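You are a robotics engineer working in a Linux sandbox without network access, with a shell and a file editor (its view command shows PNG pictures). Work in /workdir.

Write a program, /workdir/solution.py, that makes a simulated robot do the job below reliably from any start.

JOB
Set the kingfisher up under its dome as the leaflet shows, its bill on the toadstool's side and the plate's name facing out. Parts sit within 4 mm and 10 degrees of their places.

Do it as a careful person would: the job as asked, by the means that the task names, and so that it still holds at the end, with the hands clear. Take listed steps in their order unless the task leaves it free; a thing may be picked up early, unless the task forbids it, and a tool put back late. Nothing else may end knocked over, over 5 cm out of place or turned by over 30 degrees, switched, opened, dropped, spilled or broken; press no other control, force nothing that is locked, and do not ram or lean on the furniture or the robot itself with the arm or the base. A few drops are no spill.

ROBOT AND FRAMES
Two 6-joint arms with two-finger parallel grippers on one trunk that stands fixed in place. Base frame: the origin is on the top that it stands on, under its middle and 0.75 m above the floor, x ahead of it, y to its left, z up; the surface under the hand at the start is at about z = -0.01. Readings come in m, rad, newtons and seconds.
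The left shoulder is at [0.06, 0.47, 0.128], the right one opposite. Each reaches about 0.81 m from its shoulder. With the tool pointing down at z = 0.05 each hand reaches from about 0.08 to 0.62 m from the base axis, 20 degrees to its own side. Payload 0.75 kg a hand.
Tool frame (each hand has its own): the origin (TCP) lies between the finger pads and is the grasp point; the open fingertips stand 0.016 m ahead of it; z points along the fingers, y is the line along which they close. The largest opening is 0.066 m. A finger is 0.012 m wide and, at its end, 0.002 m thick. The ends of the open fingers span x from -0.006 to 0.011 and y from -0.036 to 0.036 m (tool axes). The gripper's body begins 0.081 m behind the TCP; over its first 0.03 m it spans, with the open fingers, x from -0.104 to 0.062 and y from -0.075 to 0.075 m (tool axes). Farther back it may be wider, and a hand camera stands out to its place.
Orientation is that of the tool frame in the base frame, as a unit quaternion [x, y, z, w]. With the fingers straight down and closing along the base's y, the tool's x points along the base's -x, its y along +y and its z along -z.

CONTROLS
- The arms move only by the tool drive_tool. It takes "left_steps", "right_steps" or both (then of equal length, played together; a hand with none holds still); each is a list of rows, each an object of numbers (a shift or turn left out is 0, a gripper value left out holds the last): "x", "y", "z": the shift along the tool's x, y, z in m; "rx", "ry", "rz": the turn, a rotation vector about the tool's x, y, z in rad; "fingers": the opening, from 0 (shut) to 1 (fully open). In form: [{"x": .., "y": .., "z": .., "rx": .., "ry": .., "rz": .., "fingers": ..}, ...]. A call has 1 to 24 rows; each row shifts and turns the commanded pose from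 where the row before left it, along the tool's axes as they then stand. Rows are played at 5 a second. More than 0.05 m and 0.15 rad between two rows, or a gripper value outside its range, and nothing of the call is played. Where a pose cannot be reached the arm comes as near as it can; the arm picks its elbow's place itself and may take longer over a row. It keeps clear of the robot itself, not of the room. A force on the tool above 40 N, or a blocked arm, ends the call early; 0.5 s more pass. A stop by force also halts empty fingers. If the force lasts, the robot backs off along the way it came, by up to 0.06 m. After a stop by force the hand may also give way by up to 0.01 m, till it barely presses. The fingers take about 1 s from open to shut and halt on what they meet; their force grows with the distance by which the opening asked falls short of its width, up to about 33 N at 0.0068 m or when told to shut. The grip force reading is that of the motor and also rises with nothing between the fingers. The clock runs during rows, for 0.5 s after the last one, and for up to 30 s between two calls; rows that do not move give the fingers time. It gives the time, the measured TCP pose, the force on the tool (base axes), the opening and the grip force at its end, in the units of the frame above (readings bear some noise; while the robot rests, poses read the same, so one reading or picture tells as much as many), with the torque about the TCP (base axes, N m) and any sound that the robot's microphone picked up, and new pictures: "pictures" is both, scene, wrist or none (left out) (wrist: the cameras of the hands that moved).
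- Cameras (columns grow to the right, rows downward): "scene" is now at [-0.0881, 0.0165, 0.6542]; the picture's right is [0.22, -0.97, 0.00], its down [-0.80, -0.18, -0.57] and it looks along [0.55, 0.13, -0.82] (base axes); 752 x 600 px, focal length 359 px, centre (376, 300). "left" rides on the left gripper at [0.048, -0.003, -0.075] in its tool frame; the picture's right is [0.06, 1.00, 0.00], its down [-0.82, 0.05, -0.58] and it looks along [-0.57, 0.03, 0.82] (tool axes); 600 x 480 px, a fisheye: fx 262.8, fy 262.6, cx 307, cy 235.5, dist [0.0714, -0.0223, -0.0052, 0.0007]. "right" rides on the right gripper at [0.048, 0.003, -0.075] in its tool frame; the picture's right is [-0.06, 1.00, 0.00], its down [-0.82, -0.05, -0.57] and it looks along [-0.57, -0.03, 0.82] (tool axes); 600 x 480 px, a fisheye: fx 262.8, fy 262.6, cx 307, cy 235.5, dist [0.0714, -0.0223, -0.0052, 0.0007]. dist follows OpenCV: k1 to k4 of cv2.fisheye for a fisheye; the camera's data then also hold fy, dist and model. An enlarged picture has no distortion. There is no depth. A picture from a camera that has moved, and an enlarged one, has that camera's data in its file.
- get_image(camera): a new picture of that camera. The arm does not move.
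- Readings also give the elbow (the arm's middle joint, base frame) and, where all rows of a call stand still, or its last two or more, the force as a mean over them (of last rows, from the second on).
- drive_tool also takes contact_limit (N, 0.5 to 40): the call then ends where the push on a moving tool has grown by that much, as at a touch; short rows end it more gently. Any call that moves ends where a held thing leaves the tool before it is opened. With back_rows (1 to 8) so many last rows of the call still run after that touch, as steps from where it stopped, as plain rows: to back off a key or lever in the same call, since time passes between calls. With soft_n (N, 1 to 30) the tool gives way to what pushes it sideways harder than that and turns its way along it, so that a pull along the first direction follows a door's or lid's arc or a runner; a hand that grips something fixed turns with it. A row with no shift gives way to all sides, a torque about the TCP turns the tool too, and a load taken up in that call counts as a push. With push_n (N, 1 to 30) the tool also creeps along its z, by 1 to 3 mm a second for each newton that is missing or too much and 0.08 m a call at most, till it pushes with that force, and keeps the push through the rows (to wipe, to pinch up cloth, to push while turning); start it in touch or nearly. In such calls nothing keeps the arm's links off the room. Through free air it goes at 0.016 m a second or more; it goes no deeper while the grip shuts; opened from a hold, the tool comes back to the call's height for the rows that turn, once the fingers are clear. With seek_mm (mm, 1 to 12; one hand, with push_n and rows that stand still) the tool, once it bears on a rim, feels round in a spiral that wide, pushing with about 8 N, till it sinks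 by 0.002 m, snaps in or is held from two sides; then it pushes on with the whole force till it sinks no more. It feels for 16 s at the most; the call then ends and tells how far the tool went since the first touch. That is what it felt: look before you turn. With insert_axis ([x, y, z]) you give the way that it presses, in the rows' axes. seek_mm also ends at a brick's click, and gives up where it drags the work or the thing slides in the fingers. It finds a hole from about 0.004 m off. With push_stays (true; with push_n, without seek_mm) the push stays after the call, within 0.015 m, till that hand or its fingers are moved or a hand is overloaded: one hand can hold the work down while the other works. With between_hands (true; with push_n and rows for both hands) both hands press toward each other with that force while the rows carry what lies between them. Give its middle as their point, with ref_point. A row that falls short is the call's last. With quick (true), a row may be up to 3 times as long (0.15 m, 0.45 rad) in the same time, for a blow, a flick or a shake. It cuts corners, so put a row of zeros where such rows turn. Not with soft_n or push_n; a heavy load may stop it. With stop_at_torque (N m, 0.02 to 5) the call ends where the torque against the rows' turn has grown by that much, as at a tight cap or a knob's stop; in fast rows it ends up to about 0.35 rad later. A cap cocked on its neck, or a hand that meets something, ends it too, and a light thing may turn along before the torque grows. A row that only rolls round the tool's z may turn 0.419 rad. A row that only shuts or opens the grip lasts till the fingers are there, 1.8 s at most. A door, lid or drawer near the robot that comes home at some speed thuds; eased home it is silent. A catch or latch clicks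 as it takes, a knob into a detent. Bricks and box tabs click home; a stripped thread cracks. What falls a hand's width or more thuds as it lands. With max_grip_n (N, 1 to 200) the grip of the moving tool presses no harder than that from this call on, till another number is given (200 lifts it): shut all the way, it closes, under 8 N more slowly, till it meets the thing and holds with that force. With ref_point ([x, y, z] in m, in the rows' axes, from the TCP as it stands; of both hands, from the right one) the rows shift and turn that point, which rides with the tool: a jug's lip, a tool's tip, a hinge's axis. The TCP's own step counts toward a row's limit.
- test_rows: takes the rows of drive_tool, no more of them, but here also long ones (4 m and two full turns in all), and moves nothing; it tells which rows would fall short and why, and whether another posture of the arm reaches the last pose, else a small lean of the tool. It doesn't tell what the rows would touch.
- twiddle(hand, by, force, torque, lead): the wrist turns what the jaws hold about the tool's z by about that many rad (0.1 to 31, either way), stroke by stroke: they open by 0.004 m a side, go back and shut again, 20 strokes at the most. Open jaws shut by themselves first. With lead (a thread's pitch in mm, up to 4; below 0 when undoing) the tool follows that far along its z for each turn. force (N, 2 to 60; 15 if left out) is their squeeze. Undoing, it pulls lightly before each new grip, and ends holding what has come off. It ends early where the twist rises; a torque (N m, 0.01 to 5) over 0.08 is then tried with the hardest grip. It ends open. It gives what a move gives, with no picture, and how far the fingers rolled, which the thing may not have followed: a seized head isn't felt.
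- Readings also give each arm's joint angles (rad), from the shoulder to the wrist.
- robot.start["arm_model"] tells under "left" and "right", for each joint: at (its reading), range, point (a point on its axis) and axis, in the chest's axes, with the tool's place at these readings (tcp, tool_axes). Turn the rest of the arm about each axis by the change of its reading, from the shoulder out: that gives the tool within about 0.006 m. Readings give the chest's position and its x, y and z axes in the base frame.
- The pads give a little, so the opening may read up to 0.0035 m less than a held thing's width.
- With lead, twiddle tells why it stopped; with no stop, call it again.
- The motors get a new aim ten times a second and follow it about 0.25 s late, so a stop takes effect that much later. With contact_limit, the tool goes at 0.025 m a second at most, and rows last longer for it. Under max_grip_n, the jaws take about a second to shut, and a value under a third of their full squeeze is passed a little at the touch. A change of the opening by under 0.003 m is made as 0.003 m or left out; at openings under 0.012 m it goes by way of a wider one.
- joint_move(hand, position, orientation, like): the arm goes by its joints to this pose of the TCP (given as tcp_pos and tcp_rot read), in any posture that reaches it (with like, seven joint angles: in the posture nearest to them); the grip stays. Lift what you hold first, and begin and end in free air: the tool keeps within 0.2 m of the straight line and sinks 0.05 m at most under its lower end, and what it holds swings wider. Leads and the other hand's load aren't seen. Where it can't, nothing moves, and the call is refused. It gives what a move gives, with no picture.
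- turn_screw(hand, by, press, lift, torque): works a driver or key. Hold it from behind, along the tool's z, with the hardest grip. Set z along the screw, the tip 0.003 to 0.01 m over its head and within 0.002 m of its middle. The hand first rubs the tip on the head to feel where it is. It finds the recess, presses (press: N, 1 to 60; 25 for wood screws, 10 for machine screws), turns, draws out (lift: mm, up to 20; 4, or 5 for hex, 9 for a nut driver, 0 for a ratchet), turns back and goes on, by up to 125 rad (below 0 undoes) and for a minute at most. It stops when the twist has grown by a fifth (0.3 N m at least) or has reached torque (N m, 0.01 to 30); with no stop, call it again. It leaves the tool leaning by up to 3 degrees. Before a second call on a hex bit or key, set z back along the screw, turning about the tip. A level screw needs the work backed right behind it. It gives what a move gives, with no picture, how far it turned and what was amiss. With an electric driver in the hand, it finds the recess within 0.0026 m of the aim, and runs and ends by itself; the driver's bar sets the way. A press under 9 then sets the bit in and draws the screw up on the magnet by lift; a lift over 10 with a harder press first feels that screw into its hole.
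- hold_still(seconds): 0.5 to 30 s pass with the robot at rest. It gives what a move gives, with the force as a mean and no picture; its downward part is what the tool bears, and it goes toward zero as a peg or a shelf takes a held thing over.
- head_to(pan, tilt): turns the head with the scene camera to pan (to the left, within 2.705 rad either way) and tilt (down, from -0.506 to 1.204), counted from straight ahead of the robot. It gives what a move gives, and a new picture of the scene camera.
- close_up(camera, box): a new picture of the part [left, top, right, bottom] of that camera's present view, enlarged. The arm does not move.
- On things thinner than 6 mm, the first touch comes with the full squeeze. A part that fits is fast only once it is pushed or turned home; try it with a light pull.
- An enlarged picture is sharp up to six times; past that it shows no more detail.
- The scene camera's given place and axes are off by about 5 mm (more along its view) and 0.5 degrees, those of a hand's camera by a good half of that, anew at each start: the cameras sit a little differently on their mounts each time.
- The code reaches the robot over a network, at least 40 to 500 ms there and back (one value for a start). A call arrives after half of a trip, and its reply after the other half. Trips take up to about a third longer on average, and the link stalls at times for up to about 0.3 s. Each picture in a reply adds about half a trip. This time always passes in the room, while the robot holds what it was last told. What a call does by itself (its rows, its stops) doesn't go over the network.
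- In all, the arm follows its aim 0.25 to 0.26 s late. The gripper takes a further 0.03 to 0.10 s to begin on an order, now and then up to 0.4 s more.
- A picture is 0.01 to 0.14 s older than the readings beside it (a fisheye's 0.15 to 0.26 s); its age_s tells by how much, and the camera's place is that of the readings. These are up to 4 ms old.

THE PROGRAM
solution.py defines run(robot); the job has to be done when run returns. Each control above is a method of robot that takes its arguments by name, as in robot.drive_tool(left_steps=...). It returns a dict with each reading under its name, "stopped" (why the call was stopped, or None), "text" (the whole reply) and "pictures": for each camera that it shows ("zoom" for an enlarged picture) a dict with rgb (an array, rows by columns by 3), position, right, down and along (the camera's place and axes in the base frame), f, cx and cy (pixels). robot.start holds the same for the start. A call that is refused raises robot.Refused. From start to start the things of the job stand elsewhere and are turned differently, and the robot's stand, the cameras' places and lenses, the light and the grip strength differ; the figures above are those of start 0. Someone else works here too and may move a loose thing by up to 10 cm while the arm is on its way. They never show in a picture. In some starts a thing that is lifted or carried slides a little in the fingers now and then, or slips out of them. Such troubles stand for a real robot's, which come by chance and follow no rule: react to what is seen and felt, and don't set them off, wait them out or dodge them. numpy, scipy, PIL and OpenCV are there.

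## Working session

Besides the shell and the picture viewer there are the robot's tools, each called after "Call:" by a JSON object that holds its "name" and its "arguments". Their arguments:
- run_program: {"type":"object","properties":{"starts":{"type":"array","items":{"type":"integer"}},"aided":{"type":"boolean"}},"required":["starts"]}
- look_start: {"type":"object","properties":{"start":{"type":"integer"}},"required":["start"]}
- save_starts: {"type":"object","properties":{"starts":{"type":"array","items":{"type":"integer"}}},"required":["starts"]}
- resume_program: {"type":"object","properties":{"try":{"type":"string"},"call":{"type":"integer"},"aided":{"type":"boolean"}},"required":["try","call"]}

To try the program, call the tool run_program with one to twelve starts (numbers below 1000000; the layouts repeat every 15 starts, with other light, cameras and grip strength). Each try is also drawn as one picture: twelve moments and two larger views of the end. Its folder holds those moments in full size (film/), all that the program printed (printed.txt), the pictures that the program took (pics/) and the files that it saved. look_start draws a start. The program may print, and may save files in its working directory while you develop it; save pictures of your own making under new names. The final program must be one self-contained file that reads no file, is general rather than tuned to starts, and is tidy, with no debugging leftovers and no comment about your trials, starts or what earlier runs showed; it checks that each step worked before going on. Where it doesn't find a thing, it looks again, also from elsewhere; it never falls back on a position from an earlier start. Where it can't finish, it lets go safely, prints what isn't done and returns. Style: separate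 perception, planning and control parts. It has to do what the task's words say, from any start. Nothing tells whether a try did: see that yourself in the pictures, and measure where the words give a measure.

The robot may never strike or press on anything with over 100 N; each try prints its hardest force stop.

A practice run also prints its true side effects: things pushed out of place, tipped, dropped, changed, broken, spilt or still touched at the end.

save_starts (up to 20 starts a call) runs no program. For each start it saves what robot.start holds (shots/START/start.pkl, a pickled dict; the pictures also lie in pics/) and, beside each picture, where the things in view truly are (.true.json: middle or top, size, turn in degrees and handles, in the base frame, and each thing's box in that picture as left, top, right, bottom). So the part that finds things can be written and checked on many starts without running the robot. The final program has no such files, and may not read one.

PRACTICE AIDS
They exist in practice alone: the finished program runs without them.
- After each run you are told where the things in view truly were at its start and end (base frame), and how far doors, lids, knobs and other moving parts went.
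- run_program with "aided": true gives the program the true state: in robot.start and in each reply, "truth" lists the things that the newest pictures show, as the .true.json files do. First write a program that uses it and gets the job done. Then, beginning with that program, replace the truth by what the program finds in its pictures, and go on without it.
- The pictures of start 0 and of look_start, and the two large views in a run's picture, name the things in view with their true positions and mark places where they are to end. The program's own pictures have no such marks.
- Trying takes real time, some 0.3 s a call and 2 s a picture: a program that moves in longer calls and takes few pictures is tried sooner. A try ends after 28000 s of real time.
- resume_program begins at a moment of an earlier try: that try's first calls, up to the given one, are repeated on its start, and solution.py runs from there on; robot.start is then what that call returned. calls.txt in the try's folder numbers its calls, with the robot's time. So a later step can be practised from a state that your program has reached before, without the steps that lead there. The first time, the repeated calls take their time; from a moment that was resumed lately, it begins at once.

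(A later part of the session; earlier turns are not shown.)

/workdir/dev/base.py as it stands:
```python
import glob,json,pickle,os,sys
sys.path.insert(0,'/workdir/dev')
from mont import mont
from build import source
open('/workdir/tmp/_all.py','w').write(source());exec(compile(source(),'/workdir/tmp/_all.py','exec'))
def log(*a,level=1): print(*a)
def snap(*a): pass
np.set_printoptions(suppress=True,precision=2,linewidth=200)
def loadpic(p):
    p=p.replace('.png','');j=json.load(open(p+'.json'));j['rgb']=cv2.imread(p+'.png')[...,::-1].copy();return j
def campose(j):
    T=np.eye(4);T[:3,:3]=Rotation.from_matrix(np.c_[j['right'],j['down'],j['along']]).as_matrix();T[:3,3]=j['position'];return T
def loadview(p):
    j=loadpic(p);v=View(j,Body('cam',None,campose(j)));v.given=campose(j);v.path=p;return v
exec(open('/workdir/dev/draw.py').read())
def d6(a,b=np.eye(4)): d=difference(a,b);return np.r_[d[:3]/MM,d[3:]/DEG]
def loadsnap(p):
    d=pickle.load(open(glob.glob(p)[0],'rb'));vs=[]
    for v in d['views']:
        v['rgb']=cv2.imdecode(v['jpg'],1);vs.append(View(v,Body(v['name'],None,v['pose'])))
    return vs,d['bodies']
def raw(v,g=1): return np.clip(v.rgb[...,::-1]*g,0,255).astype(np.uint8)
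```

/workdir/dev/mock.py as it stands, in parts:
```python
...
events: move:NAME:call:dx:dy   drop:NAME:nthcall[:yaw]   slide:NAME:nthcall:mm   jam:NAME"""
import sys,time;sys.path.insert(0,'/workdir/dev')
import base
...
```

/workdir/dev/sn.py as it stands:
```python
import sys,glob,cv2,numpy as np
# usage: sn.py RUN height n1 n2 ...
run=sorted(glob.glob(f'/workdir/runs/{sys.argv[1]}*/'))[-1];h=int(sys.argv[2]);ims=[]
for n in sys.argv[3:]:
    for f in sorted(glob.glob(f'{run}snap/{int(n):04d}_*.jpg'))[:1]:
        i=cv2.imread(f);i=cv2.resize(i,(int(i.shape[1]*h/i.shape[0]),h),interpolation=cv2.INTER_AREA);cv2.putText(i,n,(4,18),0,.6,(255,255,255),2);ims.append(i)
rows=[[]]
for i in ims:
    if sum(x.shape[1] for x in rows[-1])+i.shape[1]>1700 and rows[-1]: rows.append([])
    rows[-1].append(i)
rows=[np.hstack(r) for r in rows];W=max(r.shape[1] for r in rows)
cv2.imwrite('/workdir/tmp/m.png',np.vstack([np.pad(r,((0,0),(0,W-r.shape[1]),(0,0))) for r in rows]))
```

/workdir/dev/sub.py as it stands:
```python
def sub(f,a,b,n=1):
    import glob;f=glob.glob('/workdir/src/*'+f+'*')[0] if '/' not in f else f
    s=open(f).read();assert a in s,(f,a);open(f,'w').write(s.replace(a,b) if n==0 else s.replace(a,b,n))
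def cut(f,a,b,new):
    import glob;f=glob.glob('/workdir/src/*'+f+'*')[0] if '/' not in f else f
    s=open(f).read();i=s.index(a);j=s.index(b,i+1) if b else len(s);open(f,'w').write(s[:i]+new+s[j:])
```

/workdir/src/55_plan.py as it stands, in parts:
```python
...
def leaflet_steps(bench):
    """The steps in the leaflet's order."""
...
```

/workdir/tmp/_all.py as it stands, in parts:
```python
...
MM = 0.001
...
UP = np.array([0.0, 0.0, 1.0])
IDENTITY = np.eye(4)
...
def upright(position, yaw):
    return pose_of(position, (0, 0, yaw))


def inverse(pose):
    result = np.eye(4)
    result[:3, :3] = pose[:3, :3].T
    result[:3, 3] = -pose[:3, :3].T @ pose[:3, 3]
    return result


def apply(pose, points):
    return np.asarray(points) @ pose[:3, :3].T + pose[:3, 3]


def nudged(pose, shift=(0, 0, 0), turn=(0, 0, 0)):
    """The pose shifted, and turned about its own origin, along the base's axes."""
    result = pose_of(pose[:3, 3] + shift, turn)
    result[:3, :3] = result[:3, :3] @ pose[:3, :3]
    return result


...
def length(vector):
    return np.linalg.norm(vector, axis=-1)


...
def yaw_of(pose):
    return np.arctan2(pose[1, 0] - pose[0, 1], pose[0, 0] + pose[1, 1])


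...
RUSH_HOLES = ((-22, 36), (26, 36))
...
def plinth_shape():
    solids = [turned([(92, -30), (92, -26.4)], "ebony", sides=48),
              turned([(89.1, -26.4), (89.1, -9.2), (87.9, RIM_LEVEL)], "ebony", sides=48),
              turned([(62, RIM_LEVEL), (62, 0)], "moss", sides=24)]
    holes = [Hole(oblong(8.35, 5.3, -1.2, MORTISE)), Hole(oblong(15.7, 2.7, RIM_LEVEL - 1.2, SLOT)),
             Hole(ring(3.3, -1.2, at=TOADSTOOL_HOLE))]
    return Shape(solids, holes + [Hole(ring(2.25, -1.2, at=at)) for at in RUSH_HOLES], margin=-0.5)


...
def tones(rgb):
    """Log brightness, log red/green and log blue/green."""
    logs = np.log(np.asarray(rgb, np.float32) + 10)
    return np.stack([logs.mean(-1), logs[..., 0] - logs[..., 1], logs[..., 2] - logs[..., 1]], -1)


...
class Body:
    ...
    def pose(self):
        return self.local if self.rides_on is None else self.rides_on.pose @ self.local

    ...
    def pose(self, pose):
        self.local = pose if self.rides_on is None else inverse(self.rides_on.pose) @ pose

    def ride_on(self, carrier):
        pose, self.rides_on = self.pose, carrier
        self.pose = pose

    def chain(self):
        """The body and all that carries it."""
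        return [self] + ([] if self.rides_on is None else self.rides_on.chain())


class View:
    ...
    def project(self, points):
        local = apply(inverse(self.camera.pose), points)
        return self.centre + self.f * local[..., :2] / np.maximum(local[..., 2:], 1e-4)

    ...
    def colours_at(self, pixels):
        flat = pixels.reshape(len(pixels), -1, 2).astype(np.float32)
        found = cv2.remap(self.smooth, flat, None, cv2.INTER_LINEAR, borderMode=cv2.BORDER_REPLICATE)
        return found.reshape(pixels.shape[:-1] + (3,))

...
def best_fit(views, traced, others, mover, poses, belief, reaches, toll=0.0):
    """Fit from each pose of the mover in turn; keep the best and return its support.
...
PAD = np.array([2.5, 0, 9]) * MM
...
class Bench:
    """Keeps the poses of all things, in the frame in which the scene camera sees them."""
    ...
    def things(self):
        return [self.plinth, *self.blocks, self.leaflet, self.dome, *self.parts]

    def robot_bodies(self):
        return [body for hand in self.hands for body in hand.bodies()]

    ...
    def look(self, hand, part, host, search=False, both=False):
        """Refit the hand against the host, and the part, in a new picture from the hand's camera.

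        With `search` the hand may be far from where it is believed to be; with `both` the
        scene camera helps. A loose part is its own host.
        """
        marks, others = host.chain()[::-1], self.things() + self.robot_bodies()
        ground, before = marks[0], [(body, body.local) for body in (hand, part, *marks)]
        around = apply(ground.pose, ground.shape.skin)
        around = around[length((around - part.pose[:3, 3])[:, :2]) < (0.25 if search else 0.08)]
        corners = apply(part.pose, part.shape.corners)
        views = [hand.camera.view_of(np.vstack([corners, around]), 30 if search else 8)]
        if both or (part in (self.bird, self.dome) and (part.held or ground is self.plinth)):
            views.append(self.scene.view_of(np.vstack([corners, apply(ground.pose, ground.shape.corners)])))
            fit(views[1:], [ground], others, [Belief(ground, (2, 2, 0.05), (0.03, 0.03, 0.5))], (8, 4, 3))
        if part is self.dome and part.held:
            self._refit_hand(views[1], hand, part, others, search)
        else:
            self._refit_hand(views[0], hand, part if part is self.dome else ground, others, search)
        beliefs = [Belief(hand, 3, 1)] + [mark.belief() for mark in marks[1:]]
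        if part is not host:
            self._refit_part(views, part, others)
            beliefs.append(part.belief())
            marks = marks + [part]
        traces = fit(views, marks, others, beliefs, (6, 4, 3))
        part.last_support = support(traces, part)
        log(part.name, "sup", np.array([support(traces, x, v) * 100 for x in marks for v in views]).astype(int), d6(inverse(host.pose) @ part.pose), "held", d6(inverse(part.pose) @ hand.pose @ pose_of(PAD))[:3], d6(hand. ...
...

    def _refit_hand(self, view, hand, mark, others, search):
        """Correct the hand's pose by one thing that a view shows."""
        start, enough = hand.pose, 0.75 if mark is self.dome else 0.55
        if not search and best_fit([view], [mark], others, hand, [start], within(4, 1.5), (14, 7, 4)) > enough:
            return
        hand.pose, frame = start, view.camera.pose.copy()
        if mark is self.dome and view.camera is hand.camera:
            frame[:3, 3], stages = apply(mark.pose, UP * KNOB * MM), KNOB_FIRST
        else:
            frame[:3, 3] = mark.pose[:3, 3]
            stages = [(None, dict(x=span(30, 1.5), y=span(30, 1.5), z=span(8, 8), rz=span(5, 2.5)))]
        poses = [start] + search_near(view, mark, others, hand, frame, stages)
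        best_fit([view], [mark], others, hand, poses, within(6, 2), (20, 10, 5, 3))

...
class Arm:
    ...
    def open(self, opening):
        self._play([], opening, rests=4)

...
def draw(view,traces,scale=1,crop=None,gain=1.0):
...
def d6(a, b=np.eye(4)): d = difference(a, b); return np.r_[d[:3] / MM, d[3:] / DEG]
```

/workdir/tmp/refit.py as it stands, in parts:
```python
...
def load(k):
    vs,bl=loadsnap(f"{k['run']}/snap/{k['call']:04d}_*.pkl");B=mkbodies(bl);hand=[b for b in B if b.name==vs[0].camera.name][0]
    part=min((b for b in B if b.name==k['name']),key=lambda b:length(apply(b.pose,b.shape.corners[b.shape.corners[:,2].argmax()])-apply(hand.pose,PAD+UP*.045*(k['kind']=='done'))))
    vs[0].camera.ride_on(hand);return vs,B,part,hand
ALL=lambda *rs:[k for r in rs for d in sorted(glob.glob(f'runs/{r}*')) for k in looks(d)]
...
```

```bash
cd /workdir && W=190 dev/lg 023_start19 275 305 | grep -v test_rows | head -14; sed -n '284,306p' runs/023_start19/calls.txt | cut -c1-110; echo; W=170 dev/lg 023_start24 240 330 | grep -v test_rows
```

```text
275 grip dome left 12.00 0.25 [-61.3 42.8 62.6 -61.5 44.4 -101.2] tilt -55.00
279 dome sup [79] [0 0 0 0 0 0] held [-2.5 46.6 208.5] [6.1 2.8 4.4 1.5 -1.4 1] 46.10 [-7 8 -0]
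282 dome sup [79] [0 0 0 0 0 0] held [5.8 22.7 195.4] [6.7 2.6 2.5 1 -0.9 1.3] 46.10 [-5 10 -0]
286 dome sup [81] [0 0 0 0 0 0] held [0.2 -0.6 176] [6.8 2.3 2.2 0.1 -0.8 2.1] 46.10 [-6 10 -1]
291 seat dome 0.10 [-39.4 14.9 96.5 -62.8 54.3 -88.5]
291 FAILURE there is no clear way
292 FAILURE there is no clear way
293 FAILURE there is no clear way
294 FAILURE there is no clear way
295 FAILURE there is no clear way
296 FAILURE there is no clear way
297 FAILURE there is no clear way
298 FAILURE there is no clear way
284 383.1 s drive_tool
285 384.9 s drive_tool
286 384.9 s close_up
287 387.4 s drive_tool
288 389.4 s drive_tool
289 391.2 s drive_tool
290 392.7 s drive_tool
291 394.3 s drive_tool
292 396.8 s drive_tool
293 399.6 s drive_tool
294 402.4 s drive_tool
295 405.1 s drive_tool
296 407.9 s drive_tool
297 410.7 s drive_tool
298 413.4 s drive_tool
299 417.1 s drive_tool
300 419.9 s drive_tool
301 422.5 s drive_tool
302 424.4 s drive_tool
303 429.9 s drive_tool
304 431.3 s drive_tool
305 432.1 s joint_move

240 plate sup [64 75 88 0] [-0.1 -79.8 5.8 2.3 -0.4 -0.8] held [0.2 1.1 10.9] [10.1 -9.4 0 1.8 -5.4 0.4] 45.20 [-1 1 -7]
244 plate sup [61 73 87 25] [1 -78.6 4.3 -0.1 1.1 0.6] held [0.2 1.1 11.1] [10.2 -11.2 0.7 0.5 -5.6 -0.1] 45.20 [1 -1 -5]
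244 line 2.50 [0.8 -0.1 11.3]
246 plate sup [62 87] [-0.6 -76.9 -3.4 -0.4 0.7 0.4] held [0.1 1 11.1] [9.2 -10 0.4 1.3 -5.3 0.1] 45.20 [2 -1 4]
246 lower 6.81 [-0.7 1.6 3.6]
248 plate sup [71 84] [-1.7 -76.1 -5.2 -2.3 0.1 0.3] held [0.1 0.9 11.3] [7.4 -9 -3.4 2 -3.4 0.3] 45.20 [-1 4 3]
248 lower 4.58 [-1.7 2 1.8]
250 plate sup [69 86] [0.9 -75.8 -5.4 -2.6 0.4 2.4] held [0.1 0.6 11.6] [7.4 -11.3 -3.8 1.7 -3.2 -1.5] 45.20 [-0 -1 9]
250 lower 2.76 [0.9 2.2 1.6]
253 plate sup [63 34] [0.2 -78.7 -9.6 4.5 4.1 0.4] held [-6 0.2 62.1] [10.3 -7.5 -4.2 2 -3.3 1.6] 57.20 [0 0 -5]
253 RESULT plate True [0.2 -0.2 -2.6 4.5 4.1 0.4]
255 grip dome left 12.00 0.17 [-64.6 33.7 70.7 -36.2 35.9 -133] tilt -45.00
258 dome sup [86] [0 0 0 0 0 0] held [-10.3 41.9 225.5] [14.4 2.5 -2.2 2.3 1.5 1] 46.00 [-5 9 -2]
261 dome sup [84] [0 0 0 0 0 0] held [0.2 22.3 195.4] [13.8 3 -3.2 2.8 1.7 0.1] 46.00 [-4 9 -1]
265 dome sup [85] [0 0 0 0 0 0] held [1.3 1.1 175.8] [13.6 1.2 -4.7 1.8 2.1 1.3] 46.00 [-4 9 -0]
267 dome sup [87] [0 0 0 0 0 0] held [-1 -0.6 175.3] [13.7 1.5 -4.4 1.2 2.2 1.7] 46.00 [7 -11 2]
270 seat dome 0.11 [-44.7 1.1 106.6 -24.8 33.2 -147.3]
274 dome sup [21 77 85 82] [2.4 -4.9 133.9 -1.6 3.3 122.4] held [0.1 -0.3 174.7] [12.1 2.6 -5.2 1.5 1.8 -1.7] 27.20 [6 -7 2]
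279 dome sup [38 74 83 82] [-1.6 1.9 75.3 1.3 -1.9 119.4] held [0.1 -0.3 174.8] [12.1 6.2 -8.2 2.6 2.6 -0.6] 27.20 [8 -6 1]
279 line 73.94 [2.4 0.4 82.3]
283 dome sup [33 66 84 84] [-0.2 1.1 15.5 0.1 -0.2 119] held [0.1 -0.4 174.8] [11.8 5.2 -8.3 2.4 2.4 -0] 27.20 [5 -7 -4]
283 line 15.29 [1.1 -0.4 22.5]
292 dome sup [37 67 84 87] [-1.8 -0.4 2.6 -0.2 0.9 119.1] held [0.1 -0.4 174.7] [11.5 5 -7.8 2 2.4 0.4] 27.20 [2 0 2]
292 line 2.50 [0.6 1.8 9.6]
298 dome sup [33 64 83 87] [-1.7 -1.8 2.6 -0.1 2 118.9] held [0.1 -0.5 174.7] [11.7 5 -8.3 1.6 2.4 0.9] 27.20 [-8 4 -5]
298 line 2.50 [-0.7 2.4 9.6]
302 dome sup [35 67 82 87] [-1.4 -1.2 1.8 -0 2.5 118] held [0.1 -0.5 174.6] [11.4 4.7 -8.3 0.9 2.4 1.6] 27.20 [-5 5 -5]
302 line 2.50 [-0.3 1.9 8.8]
310 dome sup [11 63 67 86] [-3.3 -3.2 3.2 0.1 1.8 119.9] held [-0 -0.4 175.7] [12.5 5.3 -9.6 0.6 1.8 1.7] 27.20 [-6 6 -4]
310 line 2.50 [-1.1 4.5 10.2]
315 dome sup [13 67 64 86] [-1.3 -1.9 3.5 0.4 2.5 120.2] held [-0.1 -0.5 175.6] [13.2 5.5 -9.9 1.1 1.5 1.5] 27.20 [5 -6 -3]
315 line 2.50 [-1 2.1 10.5]
324 dome sup [8 67 62 87] [-0.4 -4.1 3 -0.7 1.3 120.1] held [-0.1 -0.5 175.7] [12.9 4.7 -10.1 0.7 1.2 0.4] 26.80 [6 -6 -2]
324 line 2.50 [-3.3 2.4 10]
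```

```bash
cd /workdir && W=170 dev/lg 023_start24 203 239 | grep -v test_rows; python3 dev/sn.py 023_start24 400 221 229 244 253
```

```text
203 grip plate left 12.00 0.15 [-55.9 -6.1 136.4 6.2 43.1 -54.5] tilt 10.00
206 plate sup [87 71] [75 -0.1 -0.6 0.8 0.4 0] held [10.6 -16.2 159.7] [4.1 -11.1 -7.2 1.7 -0.6 1] 65.60 [5 -5 3]
209 plate sup [86 82] [75 -0 -0.4 -0.5 0.1 0] held [-2.7 -5.2 40.2] [4.2 -8.9 -9 1.9 -0.7 0.6] 65.60 [0 0 4]
215 plate sup [85 85] [75 -0 -0.2 -0.1 0.2 0.1] held [-0.7 1.2 11.3] [3.7 -8.5 -9 1.9 -0.8 0.6] 65.60 [-0 -2 4]
218 plate sup [86 83] [74.3 -0.3 12.8 -1.2 0.1 0.2] held [0 0.6 11.7] [3.7 -9 -8.9 1.9 -0.8 0.6] 45.20 [-1 0 -7]
218 seat plate 0.04 [-63.4 24 100 11.6 53 -69.2]
220 plate sup [66 87] [-3.3 -81.2 40.7 -0.4 -1 -0.4] held [0 0.5 11.7] [4.4 -8 -9 2.2 -0.4 0.8] 45.20 [-2 9 -1]
222 plate sup [58 88] [1.9 -78.8 13.5 0.4 -0.6 0.8] held [0 0.5 11.7] [4.4 -9.3 -9.5 2 -0.3 0.1] 45.20 [2 -1 3]
222 line 10.00 [1.9 -0.3 20.5]
227 plate sup [75 79 87 47] [-0.2 -80.1 -1.1 2.9 -0.7 0.3] held [0.1 0.7 11.5] [8 -8.9 -4 2.1 -3.1 0.3] 45.20 [3 -5 -4]
227 line 2.50 [-0.1 -1.2 5.9]
235 plate sup [63 76 86 0] [0.2 -78.7 1.2 2.1 -0 -0.3] held [0.1 0.9 11.3] [9.5 -9.3 0 1.7 -5.1 0.4] 45.20 [5 -9 -2]
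235 line 2.50 [0.2 0.1 8.2]
237 plate sup [69 86] [-1 -77.2 1.3 0.1 -0 -0.1] held [0 0.6 11.7] [7.8 -8.6 -3.9 2 -3.2 0.5] 45.20 [1 -2 3]
237 lower 3.69 [-1 1.3 8.3]
```

View /workdir/tmp/m.png

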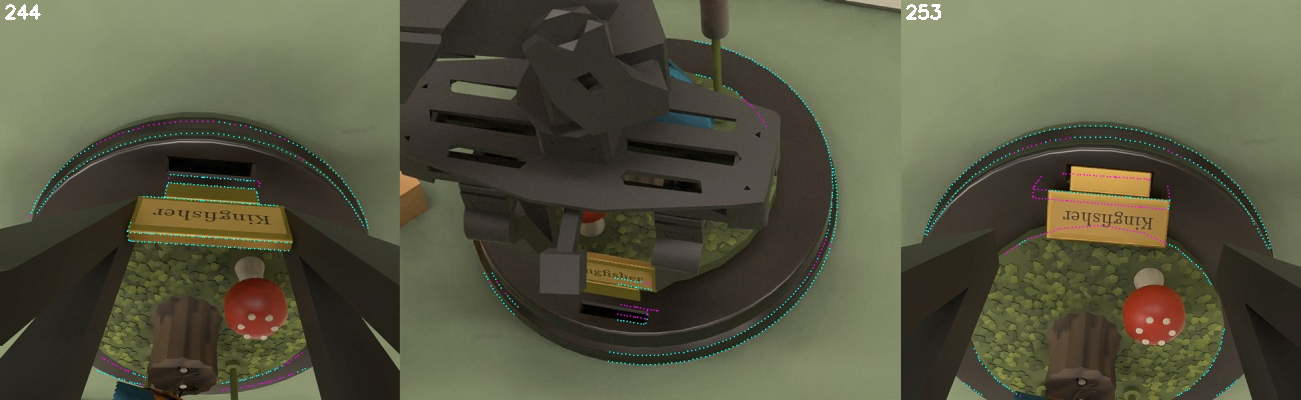

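```bash
cd /workdir && python3 dev/sn.py 023_start24 520 220 222; cat tmp/refit.py | head -40; for r in runs/021* runs/023*; do grep -h "plate sup" $r/log.txt | sed 's/\[ */[/g' | awk '{gsub(/\[/,"",$5); printf "%s ", $5}'; echo; done
```

```text
import sys;sys.path.insert(0,'dev')
from pm import *
import pm
SH.update({'groundwork block':SH['gblock'],'bird block':SH['bblock'],'leaflet':leaflet_shape()})
def looks(run):
    L=[l for l in open(run+'/log.txt') if l[0]!='~'];out=[]
    for i,l in enumerate(L):
        if ' sup ' in l:
            t=l.split('] ',1)[1];n=t.split(' sup')[0];op=float(re.search(r'\] ([\d.]+) \[',t)[1]);W=dict(stump=28.6,bulrush=12,toadstool=22.7,bird=22,plate=45,dome=27).get(n,0)
            nx=L[i+1] if i+1<len(L) else '';z=float(re.findall(r'\[([^\]]*)\]',t)[1].split()[2])
            out.append(dict(run=run,call=int(l[1:].split()[0]),name=n,held=op<W+4,kind='line' if 'line 2.5' in nx else 'done' if 'RESULT' in nx and 'True' in nx else 'lower' if 'lower' in nx else '',z=z))
    for a,b in zip(out,out[1:]):
        if b['held'] and not a['held']: a['kind']='grip';b['kind']='lift'
        if b['kind']=='done': a['kind']='in'
    return out
def load(k):
    vs,bl=loadsnap(f"{k['run']}/snap/{k['call']:04d}_*.pkl");B=mkbodies(bl);hand=[b for b in B if b.name==vs[0].camera.name][0]
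    part=min((b for b in B if b.name==k['name']),key=lambda b:length(apply(b.pose,b.shape.corners[b.shape.corners[:,2].argmax()])-apply(hand.pose,PAD+UP*.045*(k['kind']=='done'))))
    vs[0].camera.ride_on(hand);return vs,B,part,hand
ALL=lambda *rs:[k for r in rs for d in sorted(glob.glob(f'runs/{r}*')) for k in looks(d)]
if __name__=='__main__':
  for name in sys.argv[1].split(','):
    obs=[];bel=[];seen=set()
    for k in ALL('017','021'):
        if k['name']!=name or k['kind'] not in('grip','done','line') or (k['run'],k['kind']) in seen: continue
        seen.add((k['run'],k['kind']));vs,B,part,hand=load(k);part.make=MK[name]
        oth=[b for b in B if b is not part and length((b.pose-part.pose)[:3,3])<.35]
        obs+=[(v,[part],oth) for v in vs]
        if k['kind']=='line': bel.append(Belief(part,1,2,pose_of(part.shape.centre)))
        else:
            host=min((b for b in B if b.name in(('stump',) if name=='bird' and k['kind']=='done' else ('plinth',) if k['kind']=='done' else ('bird block',) if name in('stump','bird','plate') else ('groundwork block',))),key=lambda b:0)
            loc=inverse(host.pose)@part.pose;loc[2,3]=(32 if host.name=='stump' else -7 if name=='plate' and k['kind']=='done' else 0)*MM;part.pose=host.pose@loc
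            bel.append(Belief(part,(.15,.15,.3),(1,2 if name=='bird' else 1,1),pose_of(-UP*3*MM)))
    keys=keys_of(name);print(name,len(obs),', '.join(f'{k}={P[k]:g}' for k in keys))
    tr=shapefit(obs,bel,P,keys,(6,4,3,3),sig=.5);print(support(tr))
    if len(sys.argv)>2: writeback(keys)
87 70 69 69 85 69 67 71 72 73 67 60 
88 87 83 83 85 78 64 60 61 55 57 54 68 
87 87 86 86 83] 79] 75] 80] 80] 72 58 58 59 59 59 58 59 
89 87 86 86 87 86 76 64 65 66 62 63 53 66 62 65 60 57 66 
88 87 86 87 75 56 52 67 67 64 58 
88 86 86 85 72 60 60 60 60 60 59 59 60 59 59 58 57 58 57 58 60 59 58 
88 86 86 85 74 66 63 61 64 62 61 63 61 64 
83 86 86 85 74 65 61 62 61 65 
87 86 85 84 76 68 63 63 65 62 65 63 61 62 66 63 64 64 63 62 54 65 
82 70 69 74 85 85 73 66 61 59 75 66 
87 86 86 87 78 58 56 55 60 56 56 59 54 55 59 61 
87 86 85 85 77 66 64 63 61 62 62 63 62 62 63 61 60 60 61 67 
87 86 86 84 72 61 59 59 57 62 60 59 59 60 60 62 
88 87 78 81 77 56 61 64 63 62 63 64 64 
76 86 86 86 85 73 60 54 55 51 62 
87 86 85 86 66 58 75 63 69 64 61 62 71 69 63 
```

View /workdir/tmp/m.png

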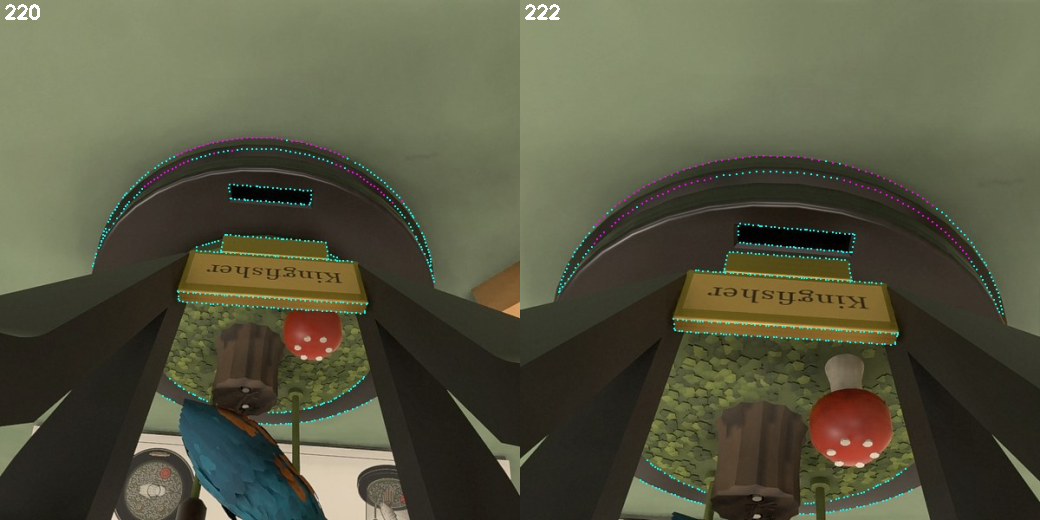

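```bash
cd /workdir && cat dev/pm.py | head -50; cat > tmp/a.py <<'E'
import sys;sys.path.insert(0,'tmp')
from refit import *
ims=[]
for r in ['023_start24','023_start17','023_start20','021_start13']:
    k=[k for k in ALL(r) if k['name']=='plate' and k['held'] and k['kind']==''][1];vs,B,p,h=load(k);v=vs[0];T=B[0].pose
    c=v.project(apply(T,np.array([0,-88,-15])*MM)).astype(int);im=raw(v,2)[c[1]-55:c[1]+75,c[0]-50:c[0]+50];im=cv2.resize(im,None,fx=3,fy=3)
    for rr,z in((92,-30),(92,-26.4),(89.1,-26.4),(89.1,-9.2),(87.9,-7)):
        q=(v.project(apply(T,np.array([0,-rr,z])*MM))-c+(50.5,55.5))*3;cv2.circle(im,q.astype(int),2,(0,0,255),-1)
    ims.append(im);print([tuple(tones(v.colours_at(v.project(apply(T,np.array([[0,-rr,z]])*MM))))[0].round(2).tolist()) and tones(v.colours_at(v.project(apply(T,np.array([[0,-rr,z]])*MM))))[0] for rr,z in((95,-30),(92,-28.2),(90.5,-26.4),(89.1,-23),(89.1,-13),(85,-7))])
cv2.imwrite('tmp/m.png',np.hstack(ims))
E
python3 tmp/a.py | sed 's/array//g; s/, dtype=float32//g; s/  */ /g'
```

```text
from base import *
import base,re
SRC='/workdir/src/25_models.py'
_t=open(SRC).read()
P={}
for k,v in re.findall(r'\{\{(\w+)=([-\d.]+)\}\}',_t): P.setdefault(k,float(v))
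_ns=dict(vars(base));exec(re.sub(r'\{\{(\w+)=([-\d.]+)\}\}',r"_P['\1']",_t),_ns)
def maker(name):
    def mk(p): _ns['_P']=p;return _ns[name+'_shape']()
    return mk
MK={n:maker(n) for n in ('stump','bulrush','toadstool','bird','plate','dome')}
def keys_of(name):
    used=[]
    class Spy(dict):
        def __getitem__(s,k):
            if k not in used: used.append(k)
            return P[k]
    MK[name](Spy());return used
def writeback(keys):
    t=open(SRC).read()
    open(SRC,'w').write(re.sub(r'\{\{(\w+)=([-\d.]+)\}\}',lambda m:'{{%s=%g}}'%(m[1],round(P[m[1]],2)+0) if m[1] in keys else m[0],t))
def pbody(name,pose,on=None):
    b=Body(name,MK[name](P),pose,on);b.make=MK[name];return b
SH=dict(plinth=plinth_shape(),gblock=block_shape(85,25),bblock=block_shape(105,30),left=hand_shape(),right=hand_shape())
SH['upper arm']=link_shape(25,(0,330));SH['forearm']=link_shape(32,(-30,325));FS=[finger_shape(1),finger_shape(-1)]
def mkbodies(bl):
    out=[];f=0
    for n,p in bl:
        if n=='finger': out.append(Body(n,FS[f%2],p));f+=1
        elif n in MK: out.append(Body(n,SH.setdefault(n,None) or SH.update({n:MK[n](P)}) or SH[n],p))
        else: out.append(Body(n,SH[n],p))
    return out
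def ortho(v,pose,x0,x1,y0,y1,s,plane='xy',z=0,grid=10,gamma=0.6):
    X,Y=np.meshgrid(np.arange(x0,x1,1/s),np.arange(y1,y0,-1/s));Z=np.full_like(X,z)
    Pn=dict(xy=(X,Y,Z),xz=(X,Z,Y),yz=(Z,X,Y))[plane]
    px=v.project(apply(pose,np.stack(Pn,-1)*MM)).astype(np.float32)
    im=cv2.remap(v.rgb,px,None,cv2.INTER_CUBIC);im=(255*(np.clip(im,0,255)/255)**gamma).astype(np.uint8)[...,::-1].copy()
    if grid:
        for x in range(int(np.ceil(x0/grid))*grid,int(x1),grid):
            cv2.putText(im,str(x),(int((x-x0)*s)-6,im.shape[0]-3),0,0.33,(255,255,255))
            for y in range(int(np.ceil(y0/grid))*grid,int(y1),grid):
                cv2.drawMarker(im,(int(round((x-x0)*s)),int(round((y1-y)*s))),(255,255,0),0,3)
                if x-grid<x0: cv2.putText(im,str(y),(0,int((y1-y)*s)+3),0,0.33,(255,255,255))
    return im
from scipy.spatial import cKDTree
_oi=Edges.__init__
def _ni(self,starts,ends,*a):
    _oi(self,starts,ends,*a)
    spans=ends-starts;spacing=max(0.5*MM,np.ptp(starts,axis=0).max()/80);counts=np.ceil(length(spans)/spacing).astype(int)
    e=np.repeat(np.arange(len(spans)),counts);self._s=starts[e];self._e=ends[e];self._t=np.concatenate([(np.arange(n)+.5)/n for n in counts])
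[([ 4.42, -0.07, -0.28]), ([ 3.66, -0.08, -0.32]), ([ 3.5 , -0.02, -0.31]), ([ 3.77, 0.09, -0.12]), ([ 3.43, -0.03, -0.34]), ([ 3.17, 0.18, -0.23])]
[([ 4.35, -0.05, -0.28]), ([ 3.57, -0.02, -0.34]), ([ 3.58, -0.01, -0.29]), ([ 3.76, 0.15, -0.17]), ([ 3.45, -0. , -0.35]), ([ 3.22, 0.23, -0.25])]
[([ 4.54, -0.05, -0.29]), ([ 3.72, -0.06, -0.33]), ([ 3.62, 0.01, -0.34]), ([ 3.94, 0.14, -0.15]), ([ 3.52, -0.06, -0.32]), ([ 3.26, 0.22, -0.24])]Traceback (most recent call last):
  File "/workdir/tmp/a.py", line 5, in <module>
    k=[k for k in ALL(r) if k['name']=='plate' and k['held'] and k['kind']==''][1];vs,B,p,h=load(k);v=vs[0];T=B[0].pose
      ~~~~~~~~~~~~~~~~~~~~~~~~~~~~~~~~~~~~~~~~~~~~~~~~~~~~~~~~~~~~~~~~~~~~~~~~~^^^
IndexError: list index out of range
```

View /workdir/tmp/m.png

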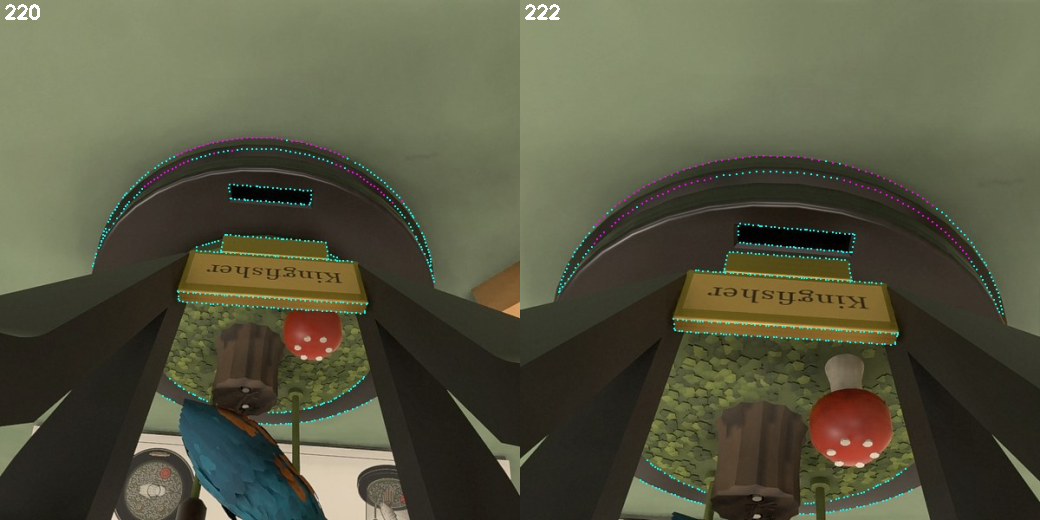

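```bash
cd /workdir && cat > dev/relook.py <<'E'
"""relook.py names runs... : repeat Bench.look on saved views from disturbed hand poses"""
import sys,time;sys.path[:0]=['/workdir/tmp','/workdir/dev']
from refit import *
SUP=[]
base.log=lambda *a,level=1:SUP.append(a[2]) if a[1]=='sup' else None
class R: start=pickle.load(open('/workdir/shots/0/start.pkl','rb'))
B=Bench(R);STEPS=leaflet_steps(B)
for s in STEPS: s.part.homes[s.host]=s.seat
def setup(k):
    vs,bl=loadsnap(f"{k['run']}/snap/{k['call']:04d}_*.pkl");hand=B.hands[vs[0].camera.name=='right'];bodies=B.things()+B.robot_bodies();Ps=dict(zip(bodies,(p for _,p in bl)))
    for h in B.hands: h.reading.pose=Ps[h];h.local=IDENTITY
    for b in bodies:
        if b in B.things(): b.rides_on=None
        b.pose=Ps[b]
    part=min((b for b in B.things() if b.name==k['name']),key=lambda b:length(apply(b.pose,b.shape.corners[b.shape.corners[:,2].argmax()])-apply(hand.pose,PAD+UP*.045*(k['kind']=='done'))))
    for s in STEPS:
        p=s.part;d={h:length((h.pose@m-p.pose)[:2,3]) for h,m in p.homes.items() if h is not None};h=min(d,key=d.get)
        if p is B.dome and d[h]>.05: h=None;p.homes[None]=p.pose
        elif p.shape.lathed: p.homes[h]=upright(p.homes[h][:3,3],yaw_of(inverse(h.pose)@p.pose))
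        p.ride_on(hand if p is part and k['held'] else h)
        if p is part: host=h or p
    for v,c in zip(vs,(hand.camera,B.scene)): c.pose=v.camera.pose;v.camera=c;c.view_of=lambda *a,v=v:v
    part.last_support=.6
    return vs,hand,part,host
def tipof(part,host): tip=UP*part.shape.corners[:,2].min();return (apply(inverse(host.pose@part.homes[host])@part.pose,tip)-tip)/MM
if __name__=='__main__':
  rng=np.random.default_rng(0)
  for name in sys.argv[1].split(','):
    S=[];Z=[];U=[];bad=[];t0=time.time()
    for i,k in enumerate(k for k in ALL(*sys.argv[2:]) if k['name']==name and k['held'] and k['kind']!='lift'):
        if k['kind']!='in' and i%int(os.environ.get('EVERY',3)): continue
        o=[]
        for j in range(3):
            vs,hand,part,host=setup(k);hand.pose=nudged(hand.pose,rng.normal(0,.0013,3)*(j>0),rng.normal(0,.008,3)*(j>0))
            try: B.look(hand,part,host,both=len(vs)>1)
            except Failure: pass
            o.append(tipof(part,host));U.append(SUP[-1][0])
        S.append(np.ptp(o,axis=0))
        if S[-1].max()>2: bad.append(f"{k['run'][5:].replace('start','')}:{k['call']}")
        if k['kind']=='in': Z.append(o[0])
    print(name,len(S),'spread50',np.median(S,0),'90',np.percentile(S,90,axis=0),'sup',np.percentile(U,[0,10,50]),'in',np.mean(Z,0),np.std(Z,0),round(time.time()-t0),'s bad',len(bad),*bad[:6])
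E
export OMP_NUM_THREADS=1 OPENBLAS_NUM_THREADS=1; RUNS="021 023_start1 023_start20 023_start21 023_start22 023_start23"; python3 dev/relook.py plate $RUNS & python3 dev/relook.py toadstool,stump $RUNS; wait
python3 - <<'E'
import sys;sys.path.insert(0,'/workdir/dev')
from sub import *
sub('25_','''    "hole":''','''    "lacquer": ((2.5, 4.05), (-0.12, 0.35), (-0.42, 0.0)),
    "hole":''')
sub('25_','"ebony", sides=48','"lacquer", sides=48',0)
sub('25_','for at in RUSH_HOLES], margin=-0.5)','for at in RUSH_HOLES], margin=-0.5, ragged=True)')
E
python3 dev/relook.py plate $RUNS & python3 dev/relook.py toadstool,stump $RUNS; wait
```

```text
Traceback (most recent call last):
  File "/workdir/dev/relook.py", line 35, in <module>
    try: B.look(hand,part,host,both=len(vs)>1)
         ~~~~~~^^^^^^^^^^^^^^^^^^^^^^^^^^^^^^^
  File "/workdir/tmp/_all.py", line 1072, in look
    log(part.name, "sup", np.array([support(traces, x, v) * 100 for x in marks for v in views]).astype(int), d6(inverse(host.pose) @ part.pose), "held", d6(inverse(part.pose) @ hand.pose @ pose_of(PAD))[:3], d6(hand.local), round(hand.opening / MM, 1), hand.force.round())  # DEV
                                                                                                                                                                                                                                                             ^^^^^^^^^^
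AttributeError: 'Hand' object has no attribute 'force'
Traceback (most recent call last):
  File "/workdir/dev/relook.py", line 35, in <module>
    try: B.look(hand,part,host,both=len(vs)>1)
         ~~~~~~^^^^^^^^^^^^^^^^^^^^^^^^^^^^^^^
  File "/workdir/tmp/_all.py", line 1072, in look
    log(part.name, "sup", np.array([support(traces, x, v) * 100 for x in marks for v in views]).astype(int), d6(inverse(host.pose) @ part.pose), "held", d6(inverse(part.pose) @ hand.pose @ pose_of(PAD))[:3], d6(hand.local), round(hand.opening / MM, 1), hand.force.round())  # DEV
                                                                                                                                                                                                                                                             ^^^^^^^^^^
AttributeError: 'Hand' object has no attribute 'force'
Traceback (most recent call last):
  File "/workdir/dev/relook.py", line 35, in <module>
    try: B.look(hand,part,host,both=len(vs)>1)
         ~~~~~~^^^^^^^^^^^^^^^^^^^^^^^^^^^^^^^
  File "/workdir/tmp/_all.py", line 1073, in look
    log(part.name, "sup", np.array([support(traces, x, v) * 100 for x in marks for v in views]).astype(int), d6(inverse(host.pose) @ part.pose), "held", d6(inverse(part.pose) @ hand.pose @ pose_of(PAD))[:3], d6(hand.local), round(hand.opening / MM, 1), hand.force.round())  # DEV
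                                                                                                                                                                                                                                                             ^^^^^^^^^^
AttributeError: 'Hand' object has no attribute 'force'
Traceback (most recent call last):
  File "/workdir/dev/relook.py", line 35, in <module>
    try: B.look(hand,part,host,both=len(vs)>1)
         ~~~~~~^^^^^^^^^^^^^^^^^^^^^^^^^^^^^^^
  File "/workdir/tmp/_all.py", line 1073, in look
    log(part.name, "sup", np.array([support(traces, x, v) * 100 for x in marks for v in views]).astype(int), d6(inverse(host.pose) @ part.pose), "held", d6(inverse(part.pose) @ hand.pose @ pose_of(PAD))[:3], d6(hand.local), round(hand.opening / MM, 1), hand.force.round())  # DEV
                                                                                                                                                                                                                                                             ^^^^^^^^^^
AttributeError: 'Hand' object has no attribute 'force'
```

```bash
cd /workdir && sed -i 's/^B=Bench(R);/Hand.force=np.zeros(3);B=Bench(R);/' dev/relook.py && cat > dev/rl <<'E'
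#!/bin/bash
# dev/rl names1 names2 : two replays side by side
export OMP_NUM_THREADS=1 OPENBLAS_NUM_THREADS=1; RUNS=${RUNS:-"021 023_start1 023_start20 023_start21 023_start22 023_start23"}
for n in "$@"; do (python3 dev/relook.py $n $RUNS 2>&1 | tail -3 | sed 's/  */ /g' | cut -c1-260) & done; wait
E
chmod +x dev/rl; cp src/25_models.py tmp/25_new.py; sed -i 's/"lacquer", sides/"ebony", sides/; s/margin=-0.5, ragged=True)/margin=-0.5)/' src/25_models.py; dev/rl plate toadstool,stump; cp tmp/25_new.py src/25_models.py; dev/rl plate toadstool,stump
```

```text
plate 54 spread50 [0.08 0.04 0.07] 90 [1.03 0.43 4.16] sup [53. 57. 63.] in [ 0.03 1.01 -0.39] [1.01 1.33 0.7 ] 35 s bad 7 021_11:274 021_13:297 021_14:293 021_6:299 021_8:249 021_8:253
toadstool 54 spread50 [0.01 0. 0.01] 90 [0.07 0.06 0.05] sup [57. 63. 70.] in [-0.21 0.09 0.53] [0.27 0.57 1.3 ] 26 s bad 0
stump 57 spread50 [0. 0. 0.] 90 [0.01 0.02 0.01] sup [72. 75. 81.] in [-0.08 0.08 0.32] [0.3 0.25 0.31] 27 s bad 0
plate 54 spread50 [0.03 0.02 0.03] 90 [1.44 1.9 1.59] sup [38. 54.1 64. ] in [0.37 1.08 0.87] [1.33 1.04 2.93] 45 s bad 9 021_11:270 021_13:297 021_14:317 021_15:252 021_8:253 023_17:281
toadstool 54 spread50 [0. 0. 0.] 90 [0.04 0.02 0.02] sup [65. 68. 73.] in [-0.15 0.16 0.49] [0.19 0.63 1.25] 23 s bad 0
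stump 57 spread50 [0. 0. 0.] 90 [0.01 0.02 0.04] sup [69. 72. 79.] in [-0.09 0.12 0.34] [0.3 0.29 0.36] 29 s bad 0
```

```bash
cd /workdir && python3 - <<'E'
import sys;sys.path.insert(0,'/workdir/dev')
from sub import *
sub('45_','''        marks, others = host.chain()[::-1], self.things() + self.robot_bodies()
        ground, before = marks[0], [(body, body.local) for body in (hand, part, *marks)]
''','''        ground, others = host.chain()[-1], self.things() + self.robot_bodies()
        marks = [ground] + [mark for mark in (self.stump, self.toadstool) if mark.rides_on is ground and mark is not part]
        before = [(body, body.local) for body in (hand, part, *marks)]
''')
sub('45_','''            self._refit_hand(views[1], hand, part, others, search)''','''            self._refit_hand(views[1], hand, [part], others, search)''')
sub('45_','''part if part is self.dome else ground, others, search)''','''[part] if part is self.dome else marks, others, search)''')
sub('45_','''    def _refit_hand(self, view, hand, mark, others, search):
        """Correct the hand's pose by one thing that a view shows."""
''','''    def _refit_hand(self, view, hand, marks, others, search):
        """Correct the hand's pose by things that a view shows; the first is the one to search for."""
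        mark = marks[0]
''')
sub('45_','best_fit([view], [mark], others','best_fit([view], marks, others',0)
E
dev/rl plate toadstool,bulrush
```

```text
plate 54 spread50 [0.03 0.02 0.02] 90 [0.12 0.1 0.13] sup [48. 56. 64.5] in [0.13 1.22 1.71] [0.89 0.97 3.23] 58 s bad 1 023_22:259
toadstool 54 spread50 [0. 0. 0.] 90 [0.04 0.02 0.02] sup [65. 68. 73.] in [-0.24 0.21 0.46] [0.28 0.66 1.27] 33 s bad 0
bulrush 97 spread50 [0. 0. 0.] 90 [0.01 0.02 0.03] sup [73. 75. 80.] in [-0.04 -0.13 0.36] [0.29 0.33 0.29] 61 s bad 0
```

```bash
cd /workdir && cat > tmp/a.py <<'E'
import sys;sys.path.insert(0,'dev')
from relook import *
IM=[];base.snap=lambda n,vs,tr,*a:IM.append(draw(vs[0],tr));O=[]
for k in ALL('021','023'):
    if k['name']=='plate' and k['kind']=='in':
        vs,hand,part,host=setup(k);a=tipof(part,host)
        try: B.look(hand,part,host,both=len(vs)>1)
        except Failure: pass
        b=tipof(part,host);O.append(length(b));print(k['run'][5:],k['call'],a.round(1),b.round(1),SUP[-1],(d6(hand.local)[3:]).round(1))
ims=[IM[i] for i in np.argsort(O)[::-1][:3]];cv2.imwrite('tmp/m.png',np.hstack([cv2.resize(i,(int(i.shape[1]*480/i.shape[0]),480)) for i in ims]))
E
python3 tmp/a.py | sed 's/  */ /g'
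```

```text
021_start11 274 [-0.2 0.1 -0.5] [0. 0.7 5.1] [64 79 74 85] [0.1 2.6 0. ]
021_start12 395 [0.1 0.5 0.7] [ 0.3 0.3 -0. ] [58 77 75 85] [ 0.1 0. -0.2]
021_start13 297 [-0.3 2.5 -0.7] [ 0.4 1.9 -1.2] [56 69 74 85] [-0.1 -0. -0.5]
021_start14 317 [-0.5 0.9 -0.2] [ 0.9 -0.2 0.2] [54 77 73 86] [-0.1 -0.1 -0.6]
021_start15 252 [-0.7 -1. 0.2] [-1.3 -0.1 6.9] [69 78 73 87] [0.4 2.9 0.3]
021_start16 319 [0. 1.5 1.2] [-0. 0.7 1.1] [68 75 74 87] [-0. -0.1 -0. ]
021_start6 299 [-0.6 0.8 0.4] [-0.7 1.7 -0.8] [66 73 71 83] [-0. -0.2 0.1]
021_start8 253 [ 1.3 2.1 -0.3] [ 0.9 1.2 -0.6] [53 77 75 86] [-0. -0.2 0.2]
023_start17 281 [-0.6 0.4 -0.2] [0.3 0.2 0. ] [49 76 72 81] [-0.1 0. -0.7]
023_start18 226 [ 0.7 -0.5 -2. ] [1.1 0.7 3.5] [63 77 76 83] [-0.1 2.6 -0.3]
023_start19 270 [ 1. 0.3 -0.2] [2. 1.2 7.2] [59 70 74 86] [-0.5 3. -0.9]
023_start20 323 [ 0.4 2.5 -0.6] [-0.1 2.6 -1.1] [56 73 72 84] [0.1 0. 0.4]
023_start21 299 [-0.7 2.2 -0.1] [-1.3 2.5 -0.9] [61 76 71 83] [-0. -0.1 0.3]
023_start22 265 [-2. 2.1 0.4] [-0.9 2.9 7.4] [59 71 73 85] [-0. 2.7 -1. ]
023_start23 266 [ 1.8 2.6 -1.2] [ 0.5 2.1 -1.3] [50 78 74 85] [ 0.1 -0.1 0.5]
023_start24 250 [0.9 2.2 1.6] [-1.2 3.2 7.4] [70 81 75 86] [0.3 2.6 1.6]
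```

View /workdir/tmp/m.png

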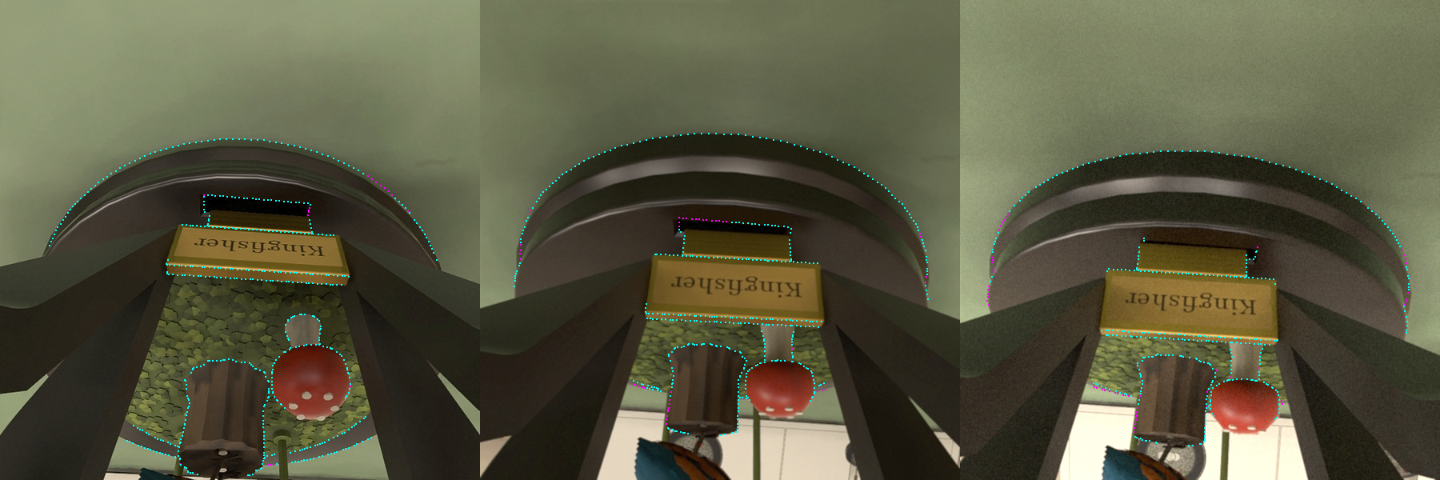

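```bash
cd /workdir && cat > tmp/a.py <<'E'
import sys;sys.path.insert(0,'dev')
from relook import *
IM=[];base.snap=lambda n,vs,tr,*a:IM.append(np.clip(draw(vs[0],tr)*1.5,0,255).astype(np.uint8)[110:400]);O=[]
for k in ALL('023_start20','023_start21','023_start23','023_start17'):
    if k['name']=='plate' and k['kind']=='in':
        vs,hand,part,host=setup(k);B.look(hand,part,host,both=len(vs)>1);print(d6(inverse(host.pose)@part.pose),d6(B.stump.local),d6(B.toadstool.local))
cv2.imwrite('tmp/m.png',np.vstack([np.hstack([cv2.resize(i,(660,400)) for i in IM[j:j+2]]) for j in(0,2)]))
E
python3 tmp/a.py | sed 's/  */ /g'
```

```text
[ 0.01 -76.22 -8.13 1.74 0.8 -0.05] [ 5.96 0.03 -0.11 -0.55 -0.35 -0.36] [-19.96 -38.02 -0.27 0.46 0.52 -30. ]
[ -1.1 -76.41 -7.92 2.46 1.3 0.86] [ 5.96 0.03 -0.14 -0.48 -0.28 -0.83] [-19.95 -38.07 0.12 1.31 0.76 0. ]
[ 0.21 -76.68 -8.29 2.02 -1.67 -0.54] [ 6.02 0. 0.32 -0.02 0.36 0.58] [-20. -38.08 0.46 0.92 1.2 -75. ]
[ 0.16 -78.29 -7. 0.14 -0.76 0.05] [ 6.06 -0.03 0.14 0.57 0.69 0.57] [-20.03 -38.05 0.08 0.82 0.18 -30. ]
```

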